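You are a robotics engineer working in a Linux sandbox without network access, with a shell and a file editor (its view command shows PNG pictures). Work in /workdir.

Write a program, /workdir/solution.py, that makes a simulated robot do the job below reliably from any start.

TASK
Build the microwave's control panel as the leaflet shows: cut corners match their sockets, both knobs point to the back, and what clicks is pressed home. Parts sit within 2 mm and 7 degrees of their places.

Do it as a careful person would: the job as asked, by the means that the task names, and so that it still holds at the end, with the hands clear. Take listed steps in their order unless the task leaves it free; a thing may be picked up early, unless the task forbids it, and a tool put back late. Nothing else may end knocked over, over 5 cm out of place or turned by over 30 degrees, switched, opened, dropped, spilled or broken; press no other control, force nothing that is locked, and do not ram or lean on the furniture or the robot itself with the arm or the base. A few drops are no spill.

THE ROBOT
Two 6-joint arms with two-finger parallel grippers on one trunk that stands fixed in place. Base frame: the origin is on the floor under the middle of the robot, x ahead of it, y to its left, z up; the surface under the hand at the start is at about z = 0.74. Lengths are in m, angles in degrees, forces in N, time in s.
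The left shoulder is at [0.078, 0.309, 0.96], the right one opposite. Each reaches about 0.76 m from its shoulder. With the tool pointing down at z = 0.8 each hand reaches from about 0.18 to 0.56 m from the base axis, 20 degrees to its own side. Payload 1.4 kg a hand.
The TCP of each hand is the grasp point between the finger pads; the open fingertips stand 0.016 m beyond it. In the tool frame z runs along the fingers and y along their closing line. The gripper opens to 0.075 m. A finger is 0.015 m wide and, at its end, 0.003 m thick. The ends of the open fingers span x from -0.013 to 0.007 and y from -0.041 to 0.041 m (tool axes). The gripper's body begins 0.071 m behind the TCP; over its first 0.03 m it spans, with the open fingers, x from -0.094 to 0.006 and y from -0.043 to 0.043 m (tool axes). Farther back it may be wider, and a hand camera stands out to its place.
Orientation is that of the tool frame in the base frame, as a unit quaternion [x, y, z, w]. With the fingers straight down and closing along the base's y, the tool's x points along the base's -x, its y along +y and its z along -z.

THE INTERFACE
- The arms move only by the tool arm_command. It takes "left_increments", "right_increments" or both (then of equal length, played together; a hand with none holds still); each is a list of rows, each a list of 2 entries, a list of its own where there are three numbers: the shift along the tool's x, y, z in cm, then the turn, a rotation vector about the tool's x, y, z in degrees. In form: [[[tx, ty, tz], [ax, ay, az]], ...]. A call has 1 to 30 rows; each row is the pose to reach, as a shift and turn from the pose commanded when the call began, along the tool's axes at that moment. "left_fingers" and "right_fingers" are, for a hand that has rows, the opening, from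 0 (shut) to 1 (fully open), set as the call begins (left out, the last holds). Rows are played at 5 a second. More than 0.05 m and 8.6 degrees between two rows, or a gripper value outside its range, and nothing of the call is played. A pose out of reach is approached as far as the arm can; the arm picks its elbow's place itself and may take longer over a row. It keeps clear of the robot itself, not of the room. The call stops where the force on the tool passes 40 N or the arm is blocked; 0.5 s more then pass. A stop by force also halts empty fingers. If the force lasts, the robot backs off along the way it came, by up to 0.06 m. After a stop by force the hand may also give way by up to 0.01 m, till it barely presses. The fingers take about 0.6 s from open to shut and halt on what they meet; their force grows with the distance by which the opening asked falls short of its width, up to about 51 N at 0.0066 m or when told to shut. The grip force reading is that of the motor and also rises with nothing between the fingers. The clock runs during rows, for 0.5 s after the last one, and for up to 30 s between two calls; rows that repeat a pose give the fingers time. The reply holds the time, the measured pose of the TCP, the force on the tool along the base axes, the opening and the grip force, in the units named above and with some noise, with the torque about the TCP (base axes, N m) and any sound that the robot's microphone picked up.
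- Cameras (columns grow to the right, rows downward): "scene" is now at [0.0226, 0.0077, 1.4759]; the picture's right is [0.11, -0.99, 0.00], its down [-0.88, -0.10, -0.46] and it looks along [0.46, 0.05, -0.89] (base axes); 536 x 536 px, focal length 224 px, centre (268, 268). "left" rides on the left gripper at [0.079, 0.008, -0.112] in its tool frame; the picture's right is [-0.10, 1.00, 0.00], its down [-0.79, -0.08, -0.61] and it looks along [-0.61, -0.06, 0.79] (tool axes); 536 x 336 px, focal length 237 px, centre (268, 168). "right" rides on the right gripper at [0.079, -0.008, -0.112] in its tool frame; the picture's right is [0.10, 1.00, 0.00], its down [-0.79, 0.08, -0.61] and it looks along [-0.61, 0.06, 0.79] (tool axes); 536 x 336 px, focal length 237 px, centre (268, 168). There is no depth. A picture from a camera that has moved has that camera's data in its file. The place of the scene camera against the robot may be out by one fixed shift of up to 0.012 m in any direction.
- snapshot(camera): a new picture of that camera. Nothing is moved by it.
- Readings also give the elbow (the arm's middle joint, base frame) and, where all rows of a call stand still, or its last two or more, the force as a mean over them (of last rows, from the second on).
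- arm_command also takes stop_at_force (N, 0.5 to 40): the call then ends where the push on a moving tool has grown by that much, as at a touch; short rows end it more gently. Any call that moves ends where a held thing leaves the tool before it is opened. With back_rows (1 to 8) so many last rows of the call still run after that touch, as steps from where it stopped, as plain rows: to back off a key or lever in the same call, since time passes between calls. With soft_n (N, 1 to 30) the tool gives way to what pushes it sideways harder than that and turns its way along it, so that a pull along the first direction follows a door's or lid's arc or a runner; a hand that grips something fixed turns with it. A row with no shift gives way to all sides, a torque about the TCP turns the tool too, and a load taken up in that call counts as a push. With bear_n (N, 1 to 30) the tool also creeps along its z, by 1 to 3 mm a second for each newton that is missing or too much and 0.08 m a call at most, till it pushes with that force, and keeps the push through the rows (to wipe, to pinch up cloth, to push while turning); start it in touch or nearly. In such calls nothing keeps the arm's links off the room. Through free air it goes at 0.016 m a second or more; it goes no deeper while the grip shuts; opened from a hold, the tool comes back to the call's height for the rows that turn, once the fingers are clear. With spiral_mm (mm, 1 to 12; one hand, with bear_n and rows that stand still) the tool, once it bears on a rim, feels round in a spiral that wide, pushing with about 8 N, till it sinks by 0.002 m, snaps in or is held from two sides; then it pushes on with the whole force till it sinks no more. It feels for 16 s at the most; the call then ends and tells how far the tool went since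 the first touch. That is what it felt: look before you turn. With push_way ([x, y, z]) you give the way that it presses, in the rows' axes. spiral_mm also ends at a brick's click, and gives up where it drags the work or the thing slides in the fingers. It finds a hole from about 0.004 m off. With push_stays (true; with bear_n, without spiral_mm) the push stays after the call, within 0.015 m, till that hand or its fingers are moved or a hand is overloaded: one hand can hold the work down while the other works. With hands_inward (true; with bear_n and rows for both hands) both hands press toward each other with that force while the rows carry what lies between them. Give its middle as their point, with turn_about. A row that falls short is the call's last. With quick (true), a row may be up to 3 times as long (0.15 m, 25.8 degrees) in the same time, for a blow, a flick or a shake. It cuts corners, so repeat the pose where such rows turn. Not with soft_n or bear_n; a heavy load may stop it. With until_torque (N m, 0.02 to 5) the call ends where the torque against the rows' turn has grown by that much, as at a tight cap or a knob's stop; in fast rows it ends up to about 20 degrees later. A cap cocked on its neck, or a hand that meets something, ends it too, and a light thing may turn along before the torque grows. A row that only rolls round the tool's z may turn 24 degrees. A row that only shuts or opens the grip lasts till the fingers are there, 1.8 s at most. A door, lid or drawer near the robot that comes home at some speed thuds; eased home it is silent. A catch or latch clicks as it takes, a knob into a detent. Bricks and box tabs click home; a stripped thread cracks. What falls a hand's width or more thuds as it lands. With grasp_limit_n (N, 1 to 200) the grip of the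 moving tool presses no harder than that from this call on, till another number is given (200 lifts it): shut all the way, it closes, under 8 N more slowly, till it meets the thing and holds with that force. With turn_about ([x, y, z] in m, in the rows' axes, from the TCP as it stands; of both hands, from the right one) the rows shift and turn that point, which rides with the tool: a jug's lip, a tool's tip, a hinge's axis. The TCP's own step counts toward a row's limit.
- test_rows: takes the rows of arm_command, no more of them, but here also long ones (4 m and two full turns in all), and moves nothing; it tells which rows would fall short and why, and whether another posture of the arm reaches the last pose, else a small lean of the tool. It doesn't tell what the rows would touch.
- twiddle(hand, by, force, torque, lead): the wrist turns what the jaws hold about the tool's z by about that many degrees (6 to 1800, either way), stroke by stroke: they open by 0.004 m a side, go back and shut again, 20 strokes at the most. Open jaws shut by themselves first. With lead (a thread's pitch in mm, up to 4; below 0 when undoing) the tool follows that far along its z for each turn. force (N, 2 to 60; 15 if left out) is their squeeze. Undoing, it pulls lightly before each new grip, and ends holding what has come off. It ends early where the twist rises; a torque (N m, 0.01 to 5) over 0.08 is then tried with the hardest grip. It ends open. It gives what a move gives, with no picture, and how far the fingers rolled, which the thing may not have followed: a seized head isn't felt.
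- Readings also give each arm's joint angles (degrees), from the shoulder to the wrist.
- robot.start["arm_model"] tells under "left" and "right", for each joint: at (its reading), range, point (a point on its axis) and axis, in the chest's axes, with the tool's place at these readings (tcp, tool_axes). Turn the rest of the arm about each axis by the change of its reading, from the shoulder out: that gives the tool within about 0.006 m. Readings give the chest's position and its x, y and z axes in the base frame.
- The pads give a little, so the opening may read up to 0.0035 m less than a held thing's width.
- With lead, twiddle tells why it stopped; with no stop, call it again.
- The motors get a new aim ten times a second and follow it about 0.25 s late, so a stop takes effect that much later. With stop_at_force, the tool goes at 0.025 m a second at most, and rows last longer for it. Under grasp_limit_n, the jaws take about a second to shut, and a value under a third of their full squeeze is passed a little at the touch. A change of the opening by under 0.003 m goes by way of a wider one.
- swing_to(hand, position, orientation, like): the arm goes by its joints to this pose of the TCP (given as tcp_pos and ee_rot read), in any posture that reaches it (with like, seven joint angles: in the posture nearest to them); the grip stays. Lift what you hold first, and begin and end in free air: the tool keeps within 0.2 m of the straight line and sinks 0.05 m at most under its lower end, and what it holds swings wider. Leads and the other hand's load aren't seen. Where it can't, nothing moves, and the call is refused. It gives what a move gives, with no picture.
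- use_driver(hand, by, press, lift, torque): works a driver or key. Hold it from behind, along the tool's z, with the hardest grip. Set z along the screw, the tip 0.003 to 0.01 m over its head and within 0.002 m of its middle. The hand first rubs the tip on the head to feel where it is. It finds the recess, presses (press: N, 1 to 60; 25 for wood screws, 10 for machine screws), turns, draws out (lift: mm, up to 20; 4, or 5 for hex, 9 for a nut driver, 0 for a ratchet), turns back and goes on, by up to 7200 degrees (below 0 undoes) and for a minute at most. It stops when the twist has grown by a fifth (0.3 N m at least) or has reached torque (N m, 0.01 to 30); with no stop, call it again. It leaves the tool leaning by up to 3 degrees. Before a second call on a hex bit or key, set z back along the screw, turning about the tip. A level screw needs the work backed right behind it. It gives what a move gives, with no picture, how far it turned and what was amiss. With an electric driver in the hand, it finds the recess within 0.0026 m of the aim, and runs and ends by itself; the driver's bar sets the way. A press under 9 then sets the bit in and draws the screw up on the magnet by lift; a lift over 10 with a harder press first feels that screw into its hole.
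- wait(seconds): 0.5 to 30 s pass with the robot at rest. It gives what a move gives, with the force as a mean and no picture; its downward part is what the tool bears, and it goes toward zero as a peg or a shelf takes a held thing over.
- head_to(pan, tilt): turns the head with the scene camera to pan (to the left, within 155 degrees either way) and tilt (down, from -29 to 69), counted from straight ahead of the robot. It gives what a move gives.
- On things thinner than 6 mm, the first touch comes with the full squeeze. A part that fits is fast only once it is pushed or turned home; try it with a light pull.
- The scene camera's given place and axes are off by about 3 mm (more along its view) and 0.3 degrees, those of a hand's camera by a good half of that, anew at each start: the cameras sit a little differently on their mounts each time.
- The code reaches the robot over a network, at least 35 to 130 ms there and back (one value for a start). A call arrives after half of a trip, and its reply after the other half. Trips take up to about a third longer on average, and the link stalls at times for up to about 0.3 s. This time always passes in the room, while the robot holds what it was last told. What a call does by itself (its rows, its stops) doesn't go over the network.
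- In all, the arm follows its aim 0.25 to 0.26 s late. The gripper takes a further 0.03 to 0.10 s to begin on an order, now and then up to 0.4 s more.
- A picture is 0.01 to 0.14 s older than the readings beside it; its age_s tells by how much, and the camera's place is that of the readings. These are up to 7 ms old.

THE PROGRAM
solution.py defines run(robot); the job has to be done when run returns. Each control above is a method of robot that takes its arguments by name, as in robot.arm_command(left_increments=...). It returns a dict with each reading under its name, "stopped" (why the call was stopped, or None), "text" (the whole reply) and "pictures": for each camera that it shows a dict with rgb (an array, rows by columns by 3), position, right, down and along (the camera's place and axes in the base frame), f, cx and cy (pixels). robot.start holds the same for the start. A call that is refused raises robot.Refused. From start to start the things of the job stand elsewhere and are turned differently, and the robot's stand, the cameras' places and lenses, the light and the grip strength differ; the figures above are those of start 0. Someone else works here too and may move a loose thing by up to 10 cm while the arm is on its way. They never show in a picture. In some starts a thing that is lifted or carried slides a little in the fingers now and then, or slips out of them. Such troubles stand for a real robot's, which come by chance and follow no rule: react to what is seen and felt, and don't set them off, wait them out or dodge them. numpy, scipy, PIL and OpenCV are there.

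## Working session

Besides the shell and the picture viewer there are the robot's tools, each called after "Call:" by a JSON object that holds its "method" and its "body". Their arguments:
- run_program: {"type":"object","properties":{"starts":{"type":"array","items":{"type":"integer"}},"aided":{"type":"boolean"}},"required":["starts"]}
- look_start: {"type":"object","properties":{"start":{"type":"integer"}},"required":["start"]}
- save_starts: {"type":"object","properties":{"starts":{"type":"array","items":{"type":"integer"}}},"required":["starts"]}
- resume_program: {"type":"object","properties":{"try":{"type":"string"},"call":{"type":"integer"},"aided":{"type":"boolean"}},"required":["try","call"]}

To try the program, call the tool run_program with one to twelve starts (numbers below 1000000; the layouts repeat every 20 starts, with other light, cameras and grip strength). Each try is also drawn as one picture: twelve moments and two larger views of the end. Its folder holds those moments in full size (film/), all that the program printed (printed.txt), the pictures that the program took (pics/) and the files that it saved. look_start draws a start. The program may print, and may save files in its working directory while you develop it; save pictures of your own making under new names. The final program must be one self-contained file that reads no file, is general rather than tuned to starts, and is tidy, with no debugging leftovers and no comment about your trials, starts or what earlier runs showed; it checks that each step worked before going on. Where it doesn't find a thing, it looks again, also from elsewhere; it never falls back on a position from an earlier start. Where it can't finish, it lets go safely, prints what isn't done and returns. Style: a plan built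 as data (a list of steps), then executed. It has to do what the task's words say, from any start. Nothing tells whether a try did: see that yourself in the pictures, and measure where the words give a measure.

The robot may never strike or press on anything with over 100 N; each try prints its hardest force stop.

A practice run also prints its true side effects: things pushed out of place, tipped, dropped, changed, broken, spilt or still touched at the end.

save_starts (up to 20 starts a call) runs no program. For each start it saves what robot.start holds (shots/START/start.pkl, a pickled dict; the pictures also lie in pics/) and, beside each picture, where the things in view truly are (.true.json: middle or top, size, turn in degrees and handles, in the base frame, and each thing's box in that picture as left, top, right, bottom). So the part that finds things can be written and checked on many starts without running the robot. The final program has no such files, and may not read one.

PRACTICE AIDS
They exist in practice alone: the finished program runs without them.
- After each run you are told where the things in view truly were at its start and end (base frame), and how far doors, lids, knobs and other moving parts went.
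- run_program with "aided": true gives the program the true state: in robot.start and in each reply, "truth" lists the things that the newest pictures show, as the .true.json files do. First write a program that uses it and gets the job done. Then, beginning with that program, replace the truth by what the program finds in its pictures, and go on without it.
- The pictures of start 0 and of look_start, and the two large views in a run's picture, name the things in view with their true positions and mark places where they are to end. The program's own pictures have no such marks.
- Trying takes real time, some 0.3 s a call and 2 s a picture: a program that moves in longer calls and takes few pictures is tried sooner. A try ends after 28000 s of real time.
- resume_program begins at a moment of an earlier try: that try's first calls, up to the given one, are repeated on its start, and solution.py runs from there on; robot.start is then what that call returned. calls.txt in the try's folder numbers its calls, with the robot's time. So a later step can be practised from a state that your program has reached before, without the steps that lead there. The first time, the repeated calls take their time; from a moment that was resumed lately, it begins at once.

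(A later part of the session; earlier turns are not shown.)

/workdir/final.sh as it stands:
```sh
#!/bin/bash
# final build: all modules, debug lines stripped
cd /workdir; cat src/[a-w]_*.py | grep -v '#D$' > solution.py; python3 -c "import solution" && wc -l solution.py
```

```bash
cd /workdir; cat src/e_fitting.py src/f_arm.py
```

```text
# ---------------------------------------------------------------- fitting shapes to pictures


def sample(image, uv):
    uv = uv.astype('f4')
    return cv2.remap(image, uv[..., 0], uv[..., 1], cv2.INTER_LINEAR, borderMode=cv2.BORDER_REPLICATE)


def tone(rgb):
    """Brightness, warmth and greenness, all as logarithms."""
    r, g, b = np.moveaxis(np.log(rgb + 8.0), -1, 0)
    return np.stack([(r + g + b) / 3, r - b, g - (r + b) / 2], -1).astype('f4')


def knowledge(*sigmas):
    return np.diag(np.array(sigmas, float) ** -2)


class View:
    """A picture with the world pose of its camera and the shapes (in the camera's frame) that always block it."""

    def __init__(self, picture, pose, blockers=()):
        self.rgb = np.asarray(picture['rgb'])[:, :, :3].astype('f4')
        self.focus, self.centre = picture['f'], np.array([picture['cx'], picture['cy']]) - 0.5
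        self.size = np.array(self.rgb.shape[1::-1])
        self.tone = tone(self.rgb)
        self.pose, self.blockers = pose, list(blockers)

    def project(self, P):
        return P[..., :2] / np.maximum(P[..., 2:], 1.0) * self.focus + self.centre

    def pixel(self, X):
        return self.project(apply(inv(self.pose), X))

    def rays(self, uv):
        return np.concatenate([(uv - self.centre) / self.focus, np.ones_like(uv[..., :1])], -1)

    def ground(self, uv, height):
        """Where the rays through these pixels come down to that height."""
        rays = self.rays(np.asarray(uv, float)) @ self.pose[:3, :3].T
        return self.pose[:3, 3] + rays * (height - self.pose[2, 3]) / np.minimum(rays[..., 2:], -1e-3)

    def inside(self, uv, margin=3):
        return ((uv > margin) & (uv < self.size - 1 - margin)).all(-1)

    def cover(self, shapes, margin=0):
        """The pixels of shapes that are posed in the camera's frame."""
        mask = np.zeros(self.rgb.shape[:2], 'u1')
        for shape, T in shapes:
            for low, high, _ in shape.solids:
                P = apply(T, np.vstack([low, high]))
                if P[:, 2].max() > 10:
                    uv = self.project(np.c_[P[:, :2], np.maximum(P[:, 2], 10)])
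                    cv2.fillConvexPoly(mask, cv2.convexHull(np.round(uv * 8).astype('i4')), 1, shift=3)
        return cv2.dilate(mask, np.ones((2 * margin + 1,) * 2, 'u1')) > 0


class Edges:
    """The edge points that a view shows of a shape at T before the camera, and how they move with a nudge of T."""

    def __init__(self, view, shape, T, blockers=(), margin=3):
        eye = inv(T)[:3, 3] - shape.points
        a, b = (eye * shape.face_a).sum(1) > 0, (eye * shape.face_b).sum(1) > 0
        P = apply(T, shape.points)
        uv = view.project(P)
        normal = unit(view.project(P + shape.tangents @ T[:3, :3].T) - uv)[:, ::-1] * [1, -1]
        index = np.flatnonzero(np.where(shape.rounded, a != b, a | b) & (P[:, 2] > 20) & view.inside(uv, margin))
        index = index[shape.cast(T, view.rays(uv[index]))[0] > P[index, 2] - 0.4]
        for other, pose in blockers:
            near = view.project(apply(pose, other.corners))
            suspect = index[((uv[index] > near.min(0) - 3) & (uv[index] < near.max(0) + 3)).all(1)]
            for side in (-2, 2) if len(suspect) else ():
                depth = other.cast(pose, view.rays(uv[suspect] + side * normal[suspect]))[0]
                index = np.setdiff1d(index, suspect[depth < P[suspect, 2] - 1])
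        faces = np.array([shape.cast(T, view.rays(uv[index] + side * normal[index]))[1] for side in (-0.8, 0.8)])
        paints = np.where(faces < 0, 0, shape.paints[faces])
        creased = (paints[0] > 0) & ((shape.normals[faces[0]] * shape.normals[faces[1]]).sum(1) < 0.8)
        keep = (paints[0] != paints[1]) | creased
        self.index, self.paints = index[keep], paints[:, keep]
        self.P, self.uv, self.normal = P[self.index], uv[self.index], normal[self.index]
        self.painted = self.paints[0] != self.paints[1]
        slope = np.c_[self.normal, -(self.normal * self.P[:, :2]).sum(1) / self.P[:, 2]] * view.focus / self.P[:, 2:] @ T[:3, :3]
        self.J = np.c_[slope, np.radians(np.cross(shape.points[self.index], slope))]

    def steps(self, view, reach, by_paint):
        """For each point, the four strongest colour steps across the edge: their distances in pixels and their weights."""
        along = np.arange(-reach - 1, reach + 1.01, 0.5)
        line = self.uv[:, None] + along[:, None] * self.normal[:, None]
        sideways = (self.normal[:, ::-1] * [1, -1])[:, None]
        profile = sum(sample(view.rgb, line + k * sideways) for k in (-1, 0, 1)) / 3
        change = profile[:, 3:] + profile[:, 2:-1] - profile[:, 1:-2] - profile[:, :-3]
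        if by_paint:
            strength = np.maximum((change * unit(RGB[self.paints[1]] - RGB[self.paints[0]])[:, None]).sum(2), 0)
        else:
            strength = np.linalg.norm(change, axis=2)
        before, peak, after = strength[:, :-2], strength[:, 1:-1], strength[:, 2:]
        at = along[2:-3] + 0.25 + 0.25 * (before - after) / np.minimum(before + after - 2 * peak, -1e-6)
        peak = np.where((peak > before) & (peak >= after), peak, 0)
        best = np.argsort(-peak, 1)[:, :4]
        weight = np.minimum(np.take_along_axis(peak, best, 1) / 40, 1) ** 2 * np.where(self.painted, 1, 0.5)[:, None]
        return np.take_along_axis(at, best, 1).clip(-reach - 1, reach + 1), weight


@dataclass
class Fit:
    """A fitted pose. Its support is the share of the edges that are found; its evidence also weighs how many of them show."""
    pose: np.ndarray
    information: np.ndarray
    support: float = 0.0
    count: int = 0
    evidence: float = 0.0

    @property
    def doubt(self):
        return np.linalg.inv(self.information)


def fit_edges(view, shape, T, prior, blockers=(), reaches=(4, 2.5), expected=None, by_paint=False, bias=np.zeros((6, 6))):
    """Moves the shape, posed at T before the camera, onto the picture's edges, held to the expected pose by the prior."""
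    expected = T if expected is None else expected
    for reach in reaches:
        edges = Edges(view, shape, T, view.blockers + list(blockers))
        if len(edges.uv) < 8:
            return Fit(T, np.zeros((6, 6)))
        at, weight = edges.steps(view, reach, by_paint)
        pull, move = prior @ gap(T, expected), np.zeros(6)
        for sigma in np.geomspace(reach / 2, 0.7, 6):
            share = weight * np.exp(-0.5 * ((at - (edges.J @ move)[:, None]) / sigma) ** 2)
            share /= share.sum(1, keepdims=True) + 0.15
            information = edges.J.T @ (edges.J * share.sum(1, keepdims=True)) / (2 * sigma ** 2)
            soften = np.linalg.inv(np.eye(6) + information @ bias)
            information = soften @ information
            move = np.linalg.solve(information + prior, soften @ edges.J.T @ (share * at).sum(1) / (2 * sigma ** 2) + pull)
        T = T @ nudge(move)
    counted = edges.painted if edges.painted.any() else slice(None)
    support = share.sum(1)[counted].mean()
    crosswise = edges.painted & (np.abs(shape.tangents[edges.index, 1]) > 0.5)
    if shape.slender and crosswise.sum() > 10:
        support = min(support, share.sum(1)[crosswise].mean() + 0.15)
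    return Fit(T, information, support, len(edges.uv), (support - 0.4) * (1 - 30 / (edges.painted.sum() + 30)))


def search_edges(view, shape, T, spread, rng, blockers=()):
    """A cross-entropy search for the pose, within that covariance of T, at which the paints change where they should."""
    edges = Edges(view, shape, T, view.blockers + list(blockers))
    chosen = rng.permutation(np.flatnonzero(edges.painted))[:300]
    if len(chosen) < 20:
        return T
    scale = np.array([0.6, 1.2, 1.2], 'f4')
    points, normal = shape.points[edges.index[chosen]], edges.normal[chosen]
    way = unit((tone(RGB)[edges.paints[1, chosen]] - tone(RGB)[edges.paints[0, chosen]]) * scale) * scale
    mean, prior = np.zeros(6), np.linalg.inv(spread)
    for blur in (5, 4, 3, 2.5, 2, 1.5, 1, 1):
        soft = cv2.GaussianBlur(view.tone, (0, 0), blur * 0.7)
        moves = rng.multivariate_normal(mean, spread, 800)
        uv = view.project(apply(T @ nudge(moves), points))
        step = ((sample(soft, uv + blur * normal) - sample(soft, uv - blur * normal)) * way).sum(2)
        best = moves[np.argsort(0.004 * (moves @ prior * moves).sum(1) - np.tanh(step / 0.35).mean(1))[:40]]
        mean, spread = best.mean(0), np.cov(best.T) * 1.4 + 1e-6 * np.eye(6)
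    return T @ nudge(mean)


# ---------------------------------------------------------------- the arms

TABLE_HEIGHT = 740.0
FULL_OPENING, EMPTY = 75.0, 2.5
STIFFNESS = np.array([80.0, 80, 80, 10, 10, 10])
FRICTION = np.array([0.27, 0.9, 0.65, 0.4, 0.35, 0.36])
BACKLASH = np.array([0.13, 0.05, 0.0, 0.0, 0.08, 0.05])
JOINT_GRAIN = np.array([0.03, 0.06, 0.1, 0.12, 0.1, 0.25])
# An arm's errors: joint offsets, shift and tilt of its root, nudge of its camera, backlash.
ERROR_SIGMAS = np.r_[[3.0] * 6, 5, 5, 10, 0.2, 0.2, 0.3, 0.3, 0.8, 0.15, 0.15, 0.15, [0.05] * 6]
# The hand as balls (x, y, z and radius) and the trunk's front corner, as the robot keeps them apart.
HAND_BALLS = np.array([(75, 0, -126, 24)] + [(x, side * y, z, radius) for side in (-1, 1)
                                             for x, y, z, radius in ((-77, 42, -52, 25), (-10, 42, -52, 25), (-5, 39, 12, 13))], float)
TRUNK_CORNER = np.array([161.0, 430.0, TABLE_HEIGHT + 124])


class Trouble(Exception):
    """Something went other than planned; the step is taken up again from what can be seen."""


class Stopped(Trouble):
    """The robot ended a move by itself."""


class Shifted(Trouble):
    """The held part is not seen where the fingers took it."""


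class Arm:
    """Moves one soft arm to world poses, allowing for its calibration errors and for the friction in its joints."""

    def __init__(self, robot, side, sounds):
        self.robot, self.side, self.sounds = robot, side, sounds
        start = robot.start
        first, second = 1000 * (start['chest position'] + np.array(start['arm_model'][side]['point'][:2]) @ start['chest axes'])
        self.root = frame([first[0], first[1], second[2]])
        self.outward = np.sign(first[1])
        self.errors = np.zeros(len(ERROR_SIGMAS))
        self.friction, self.sag, self.way, self.load = FRICTION.copy(), np.zeros(6), np.zeros(6), np.zeros(6)
        self.sightings, self.held, self.in_hand, self.hand_doubt = [], None, None, None
        self.read(start)
        self.aim, self.adrift = self.q.copy(), False
        picture = start['pictures'][side]
        axes = Rotation.from_matrix(np.c_[picture['right'], picture['down'], picture['along']]).as_matrix()
        self.given_mount = inv(self.root @ forward(self.q)) @ frame(1000 * np.array(picture['position']), axes)

    def read(self, reply):
        tool = frame(1000 * np.array(reply[f'{self.side}_tcp_pos']), Rotation.from_quat(reply[f'{self.side}_ee_rot']).as_matrix())
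        self.q = inverse(inv(self.root) @ tool)
        self.opening = 1000 * reply[f'{self.side}_opening']
        self.reply = reply
        self.sounds += re.findall('snap|pop', ' '.join(re.findall('heard:.*', reply['text'])))

    def picture(self):
        """A picture from the hand's camera. Far out, the arm takes longer to come to rest."""
        if self.q[2] < 50:
            self.read(self.robot.wait(seconds=0.5))
            DBG['calls'] += 1  #D
        reply = self.robot.snapshot(camera=self.side)
        trace_truth(reply)  #D
        return reply['pictures'][self.side]

    def footing(self, errors):
        tilt = np.concatenate([errors[..., 6:11], np.zeros_like(errors[..., :1])], -1)
        return raised(self.root, -TABLE_HEIGHT) @ nudge(tilt)

    @staticmethod
    def true_joints(q, aim, errors):
        return q + errors[..., :6] - (BACKLASH + errors[..., 17:]) * np.tanh((aim - q) / 0.15)

    def camera_for(self, q, aim, errors):
        return self.footing(errors) @ forward(self.true_joints(q, aim, errors)) @ self.given_mount @ nudge(errors[..., 11:17])

    @property
    def joints(self):
        return self.true_joints(self.q, self.aim, self.errors)

    @property
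    def mount(self):
        return self.given_mount @ nudge(self.errors[11:17])

    @property
    def pose(self):
        return self.pose_at(self.joints)

    def pose_at(self, joints):
        return self.footing(self.errors) @ forward(joints)

    def joints_at(self, T):
        """The true joint angles for these poses. The elbow is kept bent, as the stretched arm cannot be steered."""
        return inverse(inv(self.footing(self.errors)) @ T, JOINT_LOW[2] + self.errors[2])

    def leeway(self, T):
        """How far the joints stay from their limits at these poses."""
        read = inverse(inv(self.footing(self.errors)) @ T) - self.errors[:6]
        return np.minimum(read - JOINT_LOW, JOINT_HIGH - read).min(-1)

    def room(self, joints):
        """How far the hand stays from the trunk and from the arm's own pillar, going by the readings."""
        P = apply(self.root @ forward(joints - self.errors[:6]), HAND_BALLS[:, :3])
        slab = np.linalg.norm(np.maximum(np.where([False, True, False], np.abs(P), P) - TRUNK_CORNER, 0), axis=-1)
        pillar = np.maximum(np.linalg.norm(P[..., :2] - self.root[:2, 3], axis=-1) - 60, P[..., 2] - self.root[2, 3] - 30)
        return (np.minimum(slab, pillar) - HAND_BALLS[:, 3]).min(-1)

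    def play(self, aims, opening=None, **options):
        """Sends joint aims as rows, with more between those that lie far apart, and notes what is heard meanwhile."""
        if opening is not None:
            options[f'{self.side}_fingers'] = float(np.clip(opening / FULL_OPENING, 0, 1))
        aims = np.vstack([self.aim, aims])
        steps = gap(forward(aims[:-1]), forward(aims[1:]))
        counts = np.maximum(np.linalg.norm(steps[:, :3], axis=1) // 44, np.linalg.norm(steps[:, 3:], axis=1) // 7.5) + 1
        aims = between(aims, np.r_[0, np.cumsum(counts)], np.arange(1, counts.sum() + 1))
        for rows in np.array_split(aims, -(-len(aims) // 30)):
            try:
                reply = self.robot.arm_command(**{f'{self.side}_increments': as_rows(gap(forward(self.aim), forward(rows)))}, **options)
            except self.robot.Refused as refusal:
                raise Trouble(f'a move of the {self.side} arm was refused: {refusal}') from None
            self.read(reply)
            self.aim = rows[-1]
            trace_call(self, reply)  #D
            self.adrift |= bool(reply['stopped']) or 'out of reach' in reply['text']
            if reply['stopped']:
                self.aim, self.way, self.load = self.q.copy(), np.zeros(6), np.zeros(6)
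                raise Stopped(f"the {self.side} arm was stopped: {reply['stopped']}")
            if any(float(length) > 0.0025 for length in re.findall(r'short by ([\d.]+) m', reply['text'])):
                raise Trouble(f'the {self.side} arm fell short')

    def realign(self):
        """Makes sure, in free air, that the robot's commanded pose is the aim on record."""
        if not self.adrift:
            return
        T = self.root @ forward(self.q)
        with suppress(self.robot.Refused):
            reply = self.robot.swing_to(hand=self.side, position=(T[:3, 3] / 1000).tolist(), like=list(self.reply[f'{self.side}_joint angles']),
                                        orientation=Rotation.from_matrix(T[:3, :3]).as_quat().tolist())
            self.aim, self.way, self.load, self.adrift = self.q.copy(), np.zeros(6), np.zeros(6), False
            self.read(reply)
            trace_call(self, self.reply)  #D
            note('NOTE realigned', self.aim - self.q)  #D

    def relax(self):
        """Takes all push off the hand where it stands."""
        aim, self.way, self.load = self.q + self.sag, np.zeros(6), np.zeros(6)
        self.play(np.linspace(self.aim, aim, 4)[1:])

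    @staticmethod
    def pushing(joints, force, at):
        """The joints are springs, so aiming them off by the torque that a force at the tool's point needs gives it without tilting the hand."""
        J = jacobian(joints)
        torque = J[:3].T @ force + np.radians(J[3:].T @ np.cross(forward(joints)[:3, :3] @ at, force))
        return np.degrees(np.degrees(torque) / 1000 / STIFFNESS)

    def aims_along(self, path):
        """The aims for true joint angles: each joint is aimed past its goal by what friction holds back. Also tells which joints move."""
        before = self.joints
        aims, aim, turned_at = [], self.aim - self.load, before
        for joints in path:
            moving = np.abs(joints - turned_at) > JOINT_GRAIN
            self.way = np.where(moving, np.sign(joints - turned_at), self.way)
            turned_at = np.where(moving, joints, turned_at)
            bearing = 0 if self.held is None else self.pushing(joints, self.held.kind.weight * UP, self.in_hand[:3, 3])
            aim = np.where(turned_at != before, joints - self.errors[:6] + self.sag + bearing + self.way * self.friction, aim)
            aims.append(aim)
        return np.array(aims), turned_at != before

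    def follow(self, path, opening=None, pace=1.0, learn=True):
        """Goes along true joint angles, easing in and out, and learns from where the joints come to rest."""
        path = np.vstack([self.joints, path])
        poses = forward(path)
        steps = gap(poses[:-1], poses[1:])
        effort = np.max([np.linalg.norm(steps[:, :3], axis=1) / 36, np.linalg.norm(steps[:, 3:], axis=1) / 5.5,
                         np.abs(np.diff(path, axis=0)).max(1) / 9], axis=0) / pace
        marks = np.r_[0, np.cumsum(effort + 1e-9)]
        count = 1
        while (strides := np.minimum(1, np.minimum(0.4 * np.arange(1, count + 1), 0.06 * 2.5 ** np.arange(count)[::-1]))).sum() < marks[-1]:
            count += 1
        aims, moved = self.aims_along(between(path, marks, np.cumsum(strides) / strides.sum() * marks[-1]))
        before = (self.q, self.aim, self.sag, self.friction, path[0])  #D
        self.load = np.zeros(6)
        self.play(aims, opening)
        trace_move(self, before, aims, path, moved, learn)  #D
        if learn:
            miss = np.where(moved, path[-1] - self.joints, 0).clip(-0.6, 0.6)
            self.friction = (self.friction + 0.06 * self.way * miss).clip(0.4 * FRICTION, 2 * FRICTION)
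            self.sag = (self.sag + 0.3 * miss).clip(-3, 3)

    def work(self, strokes, at):
        """Goes through strokes of (rows, tool pose, force), pushing with that world force at the tool's point `at`."""
        keys = [np.r_[self.joints, self.load]] + [np.r_[self.joints_at(T), self.pushing(self.joints_at(T), force, at)] for _, T, force in strokes]
        marks = np.cumsum([0] + [rows for rows, _, _ in strokes])
        path, loads = np.hsplit(between(np.array(keys), marks, np.arange(1, marks[-1] + 1)), 2)
        aims, self.load = self.aims_along(path)[0] + loads, loads[-1]
        self.play(aims)

    def glide(self, T, opening=None, pace=0.6, learn=True):
        """Goes straight to a pose."""
        if self.leeway(T) < -4:
            raise Trouble(f'the {self.side} arm does not reach there')
        way = gap(self.pose, T)
        count = int(np.linalg.norm(way) / 10) + 1
        path = self.joints_at(self.pose @ nudge(np.outer(np.arange(1, count + 1) / count, way)))
        self.follow(path, opening, pace, learn)

    def settle(self, T, sideways, upward):
        for _ in range(5):
            miss = self.pose[:3, 3] - T[:3, 3]
            note('  settle', miss)  #D
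            if np.hypot(*miss[:2]) < sideways and abs(miss[2]) < upward:
                break
            self.glide(T, pace=0.2)

    def grip(self, opening, **options):
        self.play([self.aim] * 4, opening, **options)

    def allows(self, path):
        """Whether the robot would go along these joint angles without meeting itself."""
        steps = gap(forward(self.aim), forward(path - self.errors[:6]))
        try:
            text = self.robot.test_rows(**{f'{self.side}_increments': as_rows(steps)})['text']
        except self.robot.Refused:
            return False
        DBG['calls'] += 1  #D
        if 'short' in text: note('  test', text)  #D
        return 'short' not in text


def between(points, marks, times):
    return np.stack([np.interp(times, marks, column) for column in points.T], -1)


def as_rows(steps):
    """Rows for the robot; a turn that passes 180 degrees is carried on, not folded back."""
    for before, step in zip(steps, steps[1:]):
        if np.linalg.norm(step[3:] - before[3:]) > 200:
            step[3:] -= 360 * unit(step[3:])
    return [[(step[:3] / 10).tolist(), step[3:].tolist()] for step in steps]


def calibrate(arms, board, board_sigmas, rounds):
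    """Fits both arms' errors and the board's place to the sightings of the board. Returns the place and the covariance."""
    count = len(ERROR_SIGMAS)
    x = np.concatenate([arm.errors for arm in arms] + [np.zeros(3)])
    prior = knowledge(*ERROR_SIGMAS, *ERROR_SIGMAS, *board_sigmas)
    for _ in range(rounds):
        normal, slope = prior.copy(), -prior @ x
        for i, arm in enumerate(arms):
            if not arm.sightings:
                continue
            q, aim, camera, whitener = (np.array(column) for column in zip(*arm.sightings))
            columns = np.r_[i * count + np.arange(count), 2 * count + np.arange(3)]
            trials = (x[columns] + np.vstack([np.zeros(len(columns)), 1e-3 * np.eye(len(columns))]))[:, None]
            place = board @ frame(trials[..., -3:] * [1, 1, 0], yaw=trials[..., -1])
            miss = (whitener @ gap(place @ camera, arm.camera_for(q, aim, trials[..., :count]))[..., None])[..., 0]
            size = np.linalg.norm(miss[0], axis=1, keepdims=True)
            miss /= np.sqrt(1 + (size / max(4, 2 * np.median(size))) ** 2)
            J = (miss[1:] - miss[0]).reshape(len(columns), -1) / 1e-3
            normal[np.ix_(columns, columns)] += J @ J.T
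            slope[columns] -= J @ miss[0].ravel()
        x = x + np.linalg.solve(normal, slope)
    for i, arm in enumerate(arms):
        arm.errors = x[i * count:(i + 1) * count]
    return board @ frame([x[-3], x[-2], 0], yaw=x[-1]), np.linalg.inv(normal)
```

```bash
cd /workdir; cp solution.py final_041.py; cat src/g_seeing.py
```

```text
# ---------------------------------------------------------------- finding things in pictures

WORK_AREA = np.array([[175.0, -640.0], [815.0, 640.0]])


class Colours:
    """Sorts the pixels that show the free table, or something on it, by how they differ from the table around them.

    A white sheet that runs out over the table's back edge is the leaflet, and is left out.
    """

    def __init__(self, view, hidden):
        self.view = view
        grid = np.stack(np.meshgrid(*(np.arange(n, dtype='f4') for n in view.size)), -1)
        ground = view.ground(grid, 15.0)[..., :2]
        self.open = ((ground > WORK_AREA[0]) & (ground < WORK_AREA[1])).all(-1) & ~view.cover(view.blockers + hidden, 3)
        soft = cv2.GaussianBlur(view.tone, (0, 0), 0.7)
        bluish = self.open & (soft[..., 1] < np.percentile(soft[self.open][:, 1] if self.open.any() else 0, 30) + 0.1)
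        usual = np.median(soft[bluish], 0) if bluish.any() else tone(RGB[0])
        plain = (self.open & (np.abs(soft - usual) < [0.6, 0.12, 0.06]).all(-1)).astype('f4')[..., None]
        table = ((cv2.blur(soft * plain, (61, 61)) + 0.03 * usual) / (cv2.blur(plain, (61, 61))[..., None] + 0.03))
        light, warm, green = np.moveaxis(soft - table, -1, 0)
        neutral = (warm < 0.4) & (np.abs(green) < 0.3)
        classes = dict(red=green < -0.25, green=green > 0.42, warm=(warm > 0.36) & (green > -0.25) & (green < 0.3),
                       blue=warm < -0.25, white=neutral & (warm > 0.1) & (light > 0.03),
                       dark=neutral & (light < -0.1) & ((warm > 0.11) | (light < -0.75)))
        for contour in cv2.findContours((classes['white'] & self.open).astype('u1'), cv2.RETR_EXTERNAL, cv2.CHAIN_APPROX_NONE)[0]:
            if (ground[contour[:, 0, 1], contour[:, 0, 0], 0] > WORK_AREA[1, 0] - 12).sum() > 40:
                self.open = cv2.drawContours(self.open.astype('u1'), [contour], 0, 0, cv2.FILLED) > 0
        self.classes = {name: mask & self.open for name, mask in classes.items()}
        self.filled = self.open & (np.any(list(classes.values()), 0) | (warm > 0.12))
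        across_fuse = cv2.morphologyEx(self.classes['warm'].astype('u1'), cv2.MORPH_CLOSE, np.ones((11, 11), 'u1')) > 0
        self.classes['warm'] |= across_fuse & self.open & (self.filled | (light > 0.1))

    def blobs(self, colour):
        """The pixels of each patch of that colour, with its holes filled."""
        mask = cv2.morphologyEx(self.classes[colour].astype('u1'), cv2.MORPH_OPEN, np.ones((2, 2), 'u1'), anchor=(0, 0))
        mask = cv2.morphologyEx(mask, cv2.MORPH_CLOSE, np.ones((3, 3), 'u1'))
        for contour in cv2.findContours(mask, cv2.RETR_EXTERNAL, cv2.CHAIN_APPROX_SIMPLE)[0]:
            if cv2.contourArea(contour) > 14:
                patch = cv2.drawContours(np.zeros_like(mask), [contour], 0, 1, cv2.FILLED)
                yield np.argwhere(patch)[:, ::-1].astype(float)

    def agreement(self, kind, pose, blob=None):
        """The share of the part's outline that is in the open, and how well that share is filled; with a blob, by that alone and with bare table round it."""
        outline = self.view.cover([(kind.shape, inv(self.view.pose) @ pose)])
        uv = self.view.pixel(apply(pose, kind.shape.corners))
        seen = outline & self.open
        shown = seen.sum() / max(1, outline.sum()) * self.view.inside(uv, 0).mean()
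        if not seen.any():
            return 0.0, 0.0
        inner = cv2.erode(seen.astype('u1'), np.ones((3, 3), 'u1')) > 0
        match = self.filled[inner if inner.any() else seen].mean()
        if blob is not None:
            near, far = (cv2.dilate(outline.astype('u1'), np.ones((n, n), 'u1')) > 0 for n in (5, 9))
            fringe = far & ~near & self.open
            match *= near[blob[:, 1].astype(int), blob[:, 0].astype(int)].mean() * (1 - (self.filled & fringe).sum() / max(1, fringe.sum()))
        return shown, match


def best_placings(colours, kind, poses, shifts):
    """For each pose, its shift along the table at which the picture changes colour most as the part's edges would make it."""
    view, found = colours.view, []
    scale = np.array([0.7, 1.2, 1.2], 'f4')
    blur = max(0.8, 1.0 * view.focus / np.linalg.norm(poses[0][:3, 3] - view.pose[:3, 3]))
    soft = cv2.GaussianBlur(np.dstack([view.tone, colours.open.astype('f4')]), (0, 0), blur * 0.7)
    for pose in poses:
        edges = Edges(view, kind.shape, inv(view.pose) @ pose, margin=-400)
        chosen = np.flatnonzero(edges.painted)
        chosen = chosen[::len(chosen) // 130 + 1]
        if len(chosen) < 8:
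            continue
        paints, normal = edges.paints[:, chosen], edges.normal[chosen]
        way = unit((tone(RGB)[paints[1]] - tone(RGB)[paints[0]]) * scale) * scale
        uv = view.project(edges.P[chosen] + (shifts @ view.pose[:3, :3])[:, None])
        after, before = sample(soft, uv + blur * normal), sample(soft, uv - blur * normal)
        step = np.tanh(((after - before)[..., :3] * way).sum(2) / 0.25)
        score = np.where(view.inside(uv) & (np.minimum(after, before)[..., 3] > 0.9), step - 0.15, 0).mean(1)
        found.append((score.max(), frame(shifts[score.argmax()]) @ pose))
    return [pose for _, pose in sorted(found, key=lambda entry: -entry[0])]


def refit(view, kind, pose, blockers=(), reaches=(3, 2)):
    """Fits a part that stands level, near that pose and at its height."""
    prior = knowledge(4, 4, 0.4, 0.2, 0.2, 8)
    fit = fit_edges(view, kind.shape, inv(view.pose) @ pose, prior, blockers, reaches)
    if kind in KNOBS:
        fit = fit_edges(view, kind.shape, by_pointer(view, kind, fit.pose), prior, blockers, reaches)
        fit.pose = by_pointer(view, kind, fit.pose, 10)
    fit.pose = view.pose @ fit.pose
    return fit


def steepness(kind, T):
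    """At what angle the camera looks down on the top of a part at T before it."""
    return np.degrees(np.arcsin(unit(inv(T)[:3, 3] - kind.top * UP)[2]))


def by_pointer(view, kind, T, within=180):
    """A knob's pose before the camera, turned along the dark line on its top; the line need not quite meet the middle."""
    if steepness(kind, T) < 11:
        return T
    line = np.array([(0, share * kind.size[0], kind.size[2]) for share in np.linspace(0.17, 0.42, 14)])

    def darkness(poses):
        left, middle, right = (sample(view.tone, view.project(apply(poses, line + [x, 0, 0])))[..., 0] for x in (-2, 0, 2))
        return np.minimum(left, right) - middle, (left + right) / 2 - middle

    turned = T @ frame(yaw=np.arange(-within, within, 2.0))
    T = turned[np.median(darkness(turned)[0], 1).argmax()]
    yaws, offsets, _ = lattice(np.arange(-9, 9, 0.5), np.arange(-1.5, 1.51, 0.1), [0]).T
    score = darkness(T @ frame(yaw=yaws) @ frame(np.outer(offsets, [1, 0, 0])))[1].mean(1)
    weights = np.exp(60 * score / max(score.max(), 0.05) - 0.5 * (offsets / 0.5) ** 2)
    return T @ frame(yaw=weights @ yaws / weights.sum())


def recognise(view, kind, pose, blockers=()):
    """Fits a part near a known pose by its edges alone, as glare can wash out its colour, and tries which way round it lies."""
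    edges = Edges(view, kind.shape, inv(view.pose) @ pose, view.blockers + list(blockers))
    if len(edges.uv) < 12:
        return Fit(pose, None)
    shifts = lattice(np.arange(-12, 12.1, 1.0), np.arange(-12, 12.1, 1.0), [0])
    uv = view.project(edges.P + (shifts @ view.pose[:3, :3])[:, None])
    soft = cv2.GaussianBlur(view.tone, (0, 0), 0.8)
    score = np.tanh(np.linalg.norm(sample(soft, uv + 1.2 * edges.normal) - sample(soft, uv - 1.2 * edges.normal), axis=2) / 0.25).mean(1)
    starts = [pose, *frame(shifts[score.argmax()]) @ pose @ frame(yaw=np.array([0, -7, 7] if kind is not FASCIA else [0]))]
    best = max((refit(view, kind, start, blockers, (4, 3, 2)) for start in starts), key=lambda fit: fit.support)
    if kind in KNOBS or steepness(kind, inv(view.pose) @ pose) < 24:
        return best
    others = [refit(view, kind, best.pose @ frame(yaw=yaw), blockers) for yaw in range(90, int(kind.period), 90)]
    note('  recognise', kind.name, gap(pose, best.pose), best.support, [o.support for o in others])  #D
    return max([best, *others], key=lambda fit: fit.support + 0.02 * (fit is best))


def match(colours, kind, blob, height=0.0):
    """The best reading of a blob as a part of that kind standing at that height, or None."""
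    view = colours.view
    waist = height + 0.6 * min(kind.size[2], 22)
    points = view.ground(blob, waist)
    middle = np.r_[points[:, :2].mean(0), height]
    outline = np.argwhere(view.cover([(kind.shape, inv(view.pose) @ frame(middle))]))[:, ::-1]
    if not len(outline) or not (0.05 if kind is FASCIA else 0.22) < len(blob) / len(outline) < (4 if kind in (FASCIA, FUSE) else 2.3):
        return None
    middle[:2] += (middle[:2] - view.ground(outline, waist)[:, :2].mean(0)).clip(-6, 6)
    sight = middle - view.pose[:3, 3]
    axis = np.degrees(np.arctan2(sight[1], sight[0]))
    along, across, yaws = np.arange(-16, 11, 2.0), np.arange(-7.5, 8, 1.5), np.arange(0, kind.period, 360 if kind.round else 12)
    if kind is FASCIA:
        values, vectors = np.linalg.eigh(np.cov(points[:, :2].T))
        if values[1] < 15 ** 2:
            return None
        axis = np.degrees(np.arctan2(*vectors[::-1, 1]))
        (x, y), sides, angle = cv2.minAreaRect(points[:, :2].astype('f4'))
        axis = angle + 90 * round(wrap(axis - angle, 180) / 90)
        spare = max(15, 175 - max(sides) / 2)
        middle, along, across = np.array([x, y, height]), np.arange(-spare, spare, 3), np.arange(-15, 16, 2.5)
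        yaws = np.add.outer([0, 180], [-3, -1.5, 0, 1.5, 3]).ravel() + axis
    shifts = apply(frame(yaw=axis), [(x, y, 0) for x in along for y in across])
    best = None
    for pose in best_placings(colours, kind, frame(middle, yaw=yaws), shifts)[:3]:
        fit = refit(view, kind, pose)
        shown, agreement = colours.agreement(kind, fit.pose, blob)
        score = fit.support * agreement * min(1, shown / (0.45 if kind is FASCIA else 0.8))
        if best is None or score > best.score:
            best = Thing(kind, fit.pose, score, np.linalg.norm(fit.pose[:3, 3] - view.pose[:3, 3]))
    return best


class Bench:
    """What is known of the table: the arms' calibration, the board's place and the parts."""

    def __init__(self, robot):
        self.robot, self.sounds = robot, []
        self.arms = [Arm(robot, side, self.sounds) for side in ('left', 'right')]
        self.board, self.board_sigmas, self.covariance = None, (30, 30, 5), None
        self.things, self.missed, self.silent = [], {}, []
        self.rng = np.random.default_rng(0)

    def loose(self):
        return [thing for thing in self.things if not thing.fitted and all(arm.held is not thing for arm in self.arms)]

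    def lacks(self, kind):
        """How many parts of that kind are still to be fitted."""
        return 1 + (kind is SWITCH) - sum(thing.kind is kind for thing in self.things if thing not in self.loose())

    def forget(self, thing, near):
        """Strikes a thing off the list, noting where to look for it."""
        self.things.remove(thing)
        self.missed[thing.kind] = near

    def place_of(self, thing):
        return next((arm.pose @ arm.in_hand for arm in self.arms if arm.held is thing), thing.pose)

    def in_the_way(self, view, things):
        return [(thing.kind.shape, inv(view.pose) @ self.place_of(thing)) for thing in things]

    def around(self, view, thing):
        """What may hide some of a thing in that view: the board and the thing's neighbours."""
        place = self.place_of(thing)
        others = [other for other in self.things if other is not thing and apart(self.place_of(other), place) < 90 + other.kind.size[0] / 2]
        return self.in_the_way(view, others) + [(shape, inv(view.pose) @ self.board) for shape in (BOARD, CLIPS) if apart(place, self.board) < 200]

    def look(self, arm, anchor=True, learn=True):
        """A picture from that arm's camera, posed by the board where it shows and else by the arm's readings."""
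        picture = arm.picture()
        hand = inv(arm.mount)
        view = View(picture, arm.pose @ arm.mount, [(fingers(arm.opening), hand), (palm(arm.opening), hand)])
        if self.board is None:
            self.board = self.spot_board(view)
        view.anchored = anchor and self.board is not None and self.anchor(arm, view, learn)
        view.to_arm = arm.pose @ arm.mount @ inv(view.pose)
        if not any(other.sightings for other in self.arms):
            self.board = None
        trace_view(self, arm, view)  #D
        return view

    def find_mount(self, arm):
        """Corrects the camera's given place on the hand by where it sees the fingers."""
        picture = arm.picture()
        hand, shape = inv(arm.given_mount), fingers(arm.opening, 1.5)
        view = View(picture, arm.pose @ arm.given_mount, [(palm(arm.opening), hand)])
        prior = carry_over(hand).T @ knowledge(1.5, 1.5, 3, 0.2, 0.2, 0.2) @ carry_over(hand)
        near = search_edges(view, shape, hand, np.linalg.inv(prior), self.rng)
        fit = fit_edges(view, shape, near, prior, reaches=(5, 3, 2.5), expected=hand, by_paint=True)
        note('mount', arm.side, gap(arm.given_mount, inv(fit.pose)), fit.support)  #D
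        if fit.support > 0.55:
            arm.given_mount = inv(fit.pose)
        return fit.support > 0.55

    @staticmethod
    def spot_board(view):
        """A first guess at the board's place, from a green patch of its size."""
        green = cv2.morphologyEx((view.tone[..., 2] > 0.3).astype('u1'), cv2.MORPH_CLOSE, np.ones((7, 7), 'u1'))
        for contour in sorted(cv2.findContours(green, cv2.RETR_EXTERNAL, cv2.CHAIN_APPROX_NONE)[0], key=cv2.contourArea)[:-4:-1]:
            (x, y), sides, angle = cv2.minAreaRect(view.ground(contour[:, 0], BOARD_TOP)[:, :2].astype('f4'))
            if 260 < max(sides) < 400 and 35 < min(sides) < 110:
                return frame([x, y, BOARD_TOP], yaw=wrap(angle + 90 * (sides[1] > sides[0]) + 90, 180) - 90)
        return None

    def doubt(self, arm):
        """The covariance of a nudge of the arm's camera, as its calibration has it."""
        first = len(ERROR_SIGMAS) * self.arms.index(arm)
        own = slice(first, first + len(ERROR_SIGMAS))
        spread = np.diag(ERROR_SIGMAS ** 2) if self.covariance is None else self.covariance[own, own]
        J = gap(arm.pose @ arm.mount, arm.camera_for(arm.q, arm.aim, arm.errors + 1e-3 * np.eye(len(ERROR_SIGMAS)))) / 1e-3
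        return 2 * J.T @ spread @ J + np.diag([1, 1, 1, 0.25, 0.25, 0.25]) ** 2

    def anchor(self, arm, view, learn):
        T = inv(view.pose) @ self.board
        lids = [thing for thing in self.things if thing.fitted and thing.kind is FASCIA]
        shape = PANEL if lids else BOARD
        blockers = self.in_the_way(view, [thing for thing in self.things if thing not in lids and apart(self.place_of(thing), self.board) < 260])
        edges = Edges(view, shape, T, view.blockers + blockers)
        if len(edges.uv) < 100 or np.median(edges.P[:, 2]) > 400:
            return False
        across = carry_over(inv(T))
        spread = across @ self.doubt(arm) @ across.T
        if not any(other.sightings for other in self.arms):
            spread = np.diag([12, 12, 15, 4, 4, 3]) ** 2
        elif not arm.sightings:
            spread += np.diag([15, 15, 0, 0, 0, 3]) ** 2
        vague = np.median((edges.J @ spread * edges.J).sum(1)) > 2.5 ** 2
        for attempt in range(5 if vague else 2):
            near = search_edges(view, shape, T, spread * (1 if vague else 4), self.rng, blockers) if vague or attempt else T
            fit = fit_edges(view, shape, near, np.linalg.inv(spread), blockers, (4, 3, 2.5) if vague else (4, 2.5), T, True)
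            if fit.support > (0.55 if vague or attempt else 0.45):
                break
        else:
            note('no anchor', arm.side, fit.support, fit.count)  #D
            return False
        note('anchor', arm.side, len(arm.sightings), attempt, fit.support, fit.count, gap(arm.pose, self.board @ inv(fit.pose) @ inv(arm.mount)))  #D
        if learn and not lids and (not arm.sightings or np.abs(arm.q - arm.sightings[-1][0]).max() > 6):
            across = carry_over(fit.pose)
            spread = across @ np.linalg.inv(fit.information + 1e-3 * np.eye(6)) @ across.T + np.diag([0.3, 0.3, 0.3, 0.1, 0.1, 0.1]) ** 2
            arm.sightings.append((arm.q, arm.aim, inv(fit.pose), np.linalg.inv(np.linalg.cholesky(spread))))
            del arm.sightings[12:-30]
            self.board, self.covariance = calibrate(self.arms, self.board, self.board_sigmas, 4 if len(arm.sightings) < 6 else 1)
        view.pose = self.board @ inv(fit.pose)
        return True

    def colours(self, view):
        busy = [thing for thing in self.things if thing not in self.loose()]
        T = inv(view.pose) @ self.board
        return Colours(view, [(BOARD, T), (BOLT_TABS, T)] + self.in_the_way(view, busy))

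    def survey(self, view):
        """Brings the list of loose things up to date."""
        colours = self.colours(view)
        eye = view.pose[:3, 3]
        for thing in self.loose():
            if not self.lacks(thing.kind):
                thing.score = min(thing.score, 0.3)
            if np.linalg.norm(thing.pose[:3, 3] - eye) < 1.3 * max(thing.distance, 300):
                shown, filled = colours.agreement(thing.kind, thing.pose)
                if shown > (0.3 if thing.kind is FASCIA else 0.7) and filled < (0.6 if thing.kind is FASCIA else 0.2):
                    note('gone', thing.kind.name, thing.pose[:2, 3])  #D
                    self.forget(thing, thing.pose)
        known, found = self.loose(), []
        for colour in colours.classes:
            for blob in colours.blobs(colour):
                spot = frame(view.ground(blob.mean(0), 10.0))
                distance = np.linalg.norm(spot[:3, 3] - eye)
                there = [thing for thing in known if covers(thing, spot, 8)]
                if distance > 560 or any(thing.score > 0.72 and thing.distance < 1.35 * distance for thing in there):
                    continue
                readings = [match(colours, kind, blob) for kind in KINDS if kind.colour == colour and self.lacks(kind)]
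                best = max(filter(None, readings), key=lambda thing: thing.score, default=None)
                if best is not None and best.score > 0.42 and (np.abs(best.pose[:2, 3] - WORK_AREA.mean(0)) < np.ptp(WORK_AREA, axis=0) / 2 - 8).all():
                    note('  saw', best.kind.name, best.pose[:2, 3], yaw_of(best.pose), best.distance, [r.score for r in readings if r])  #D
                    found.append(best)
        found.sort(key=lambda thing: -thing.score * thing.kind.size[:2].prod() ** 0.2)
        kept = []
        for thing in found:
            if not any(clash(thing, other) for other in kept) and self.enter(thing):
                kept.append(thing)
                if thing.kind is BLOCK:
                    kept += self.find_fuse(view, thing)
        return colours

    def enter(self, new):
        """Takes a sighting into the list, unless a better one stands in its place."""
        rivals = [thing for thing in self.loose() if clash(thing, new)]
        if any(worth(thing) > worth(new) for thing in rivals):
            return False
        self.things = [thing for thing in self.things if thing not in rivals] + [new]
        return True

    def find_fuse(self, view, block):
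        fit = refit(view, FUSE, level(block.pose, block.pose[2, 3] + GROOVE))
        note('  fuse', fit.support, gap(block.pose, fit.pose))  #D
        self.things = [thing for thing in self.things if thing.fitted or thing.kind is not FUSE or apart(thing.pose, block.pose) > 30
                       or thing not in self.loose()]
        if fit.support < 0.45 or not self.lacks(FUSE):
            return []
        self.things.append(Thing(FUSE, fit.pose, block.score, block.distance))
        return self.things[-1:]


def worth(thing):
    return thing.score * thing.kind.size[:2].prod() ** 0.15 / max(thing.distance, 200) ** 0.7


def covers(thing, spot, margin):
    return (np.abs((inv(thing.pose) @ spot)[:2, 3]) < thing.kind.size[:2] / 2 + margin).all()


def clash(a, b):
    if {a.kind, b.kind} == {FUSE, BLOCK} and abs(a.pose[2, 3] - b.pose[2, 3]) > GROOVE / 2:
        return False
    return covers(a, b.pose, b.kind.size[:2].min() / 2 - 3) and covers(b, a.pose, a.kind.size[:2].max() / 2)\
        or covers(b, a.pose, a.kind.size[:2].min() / 2 - 3) and covers(a, b.pose, b.kind.size[:2].max() / 2)
```

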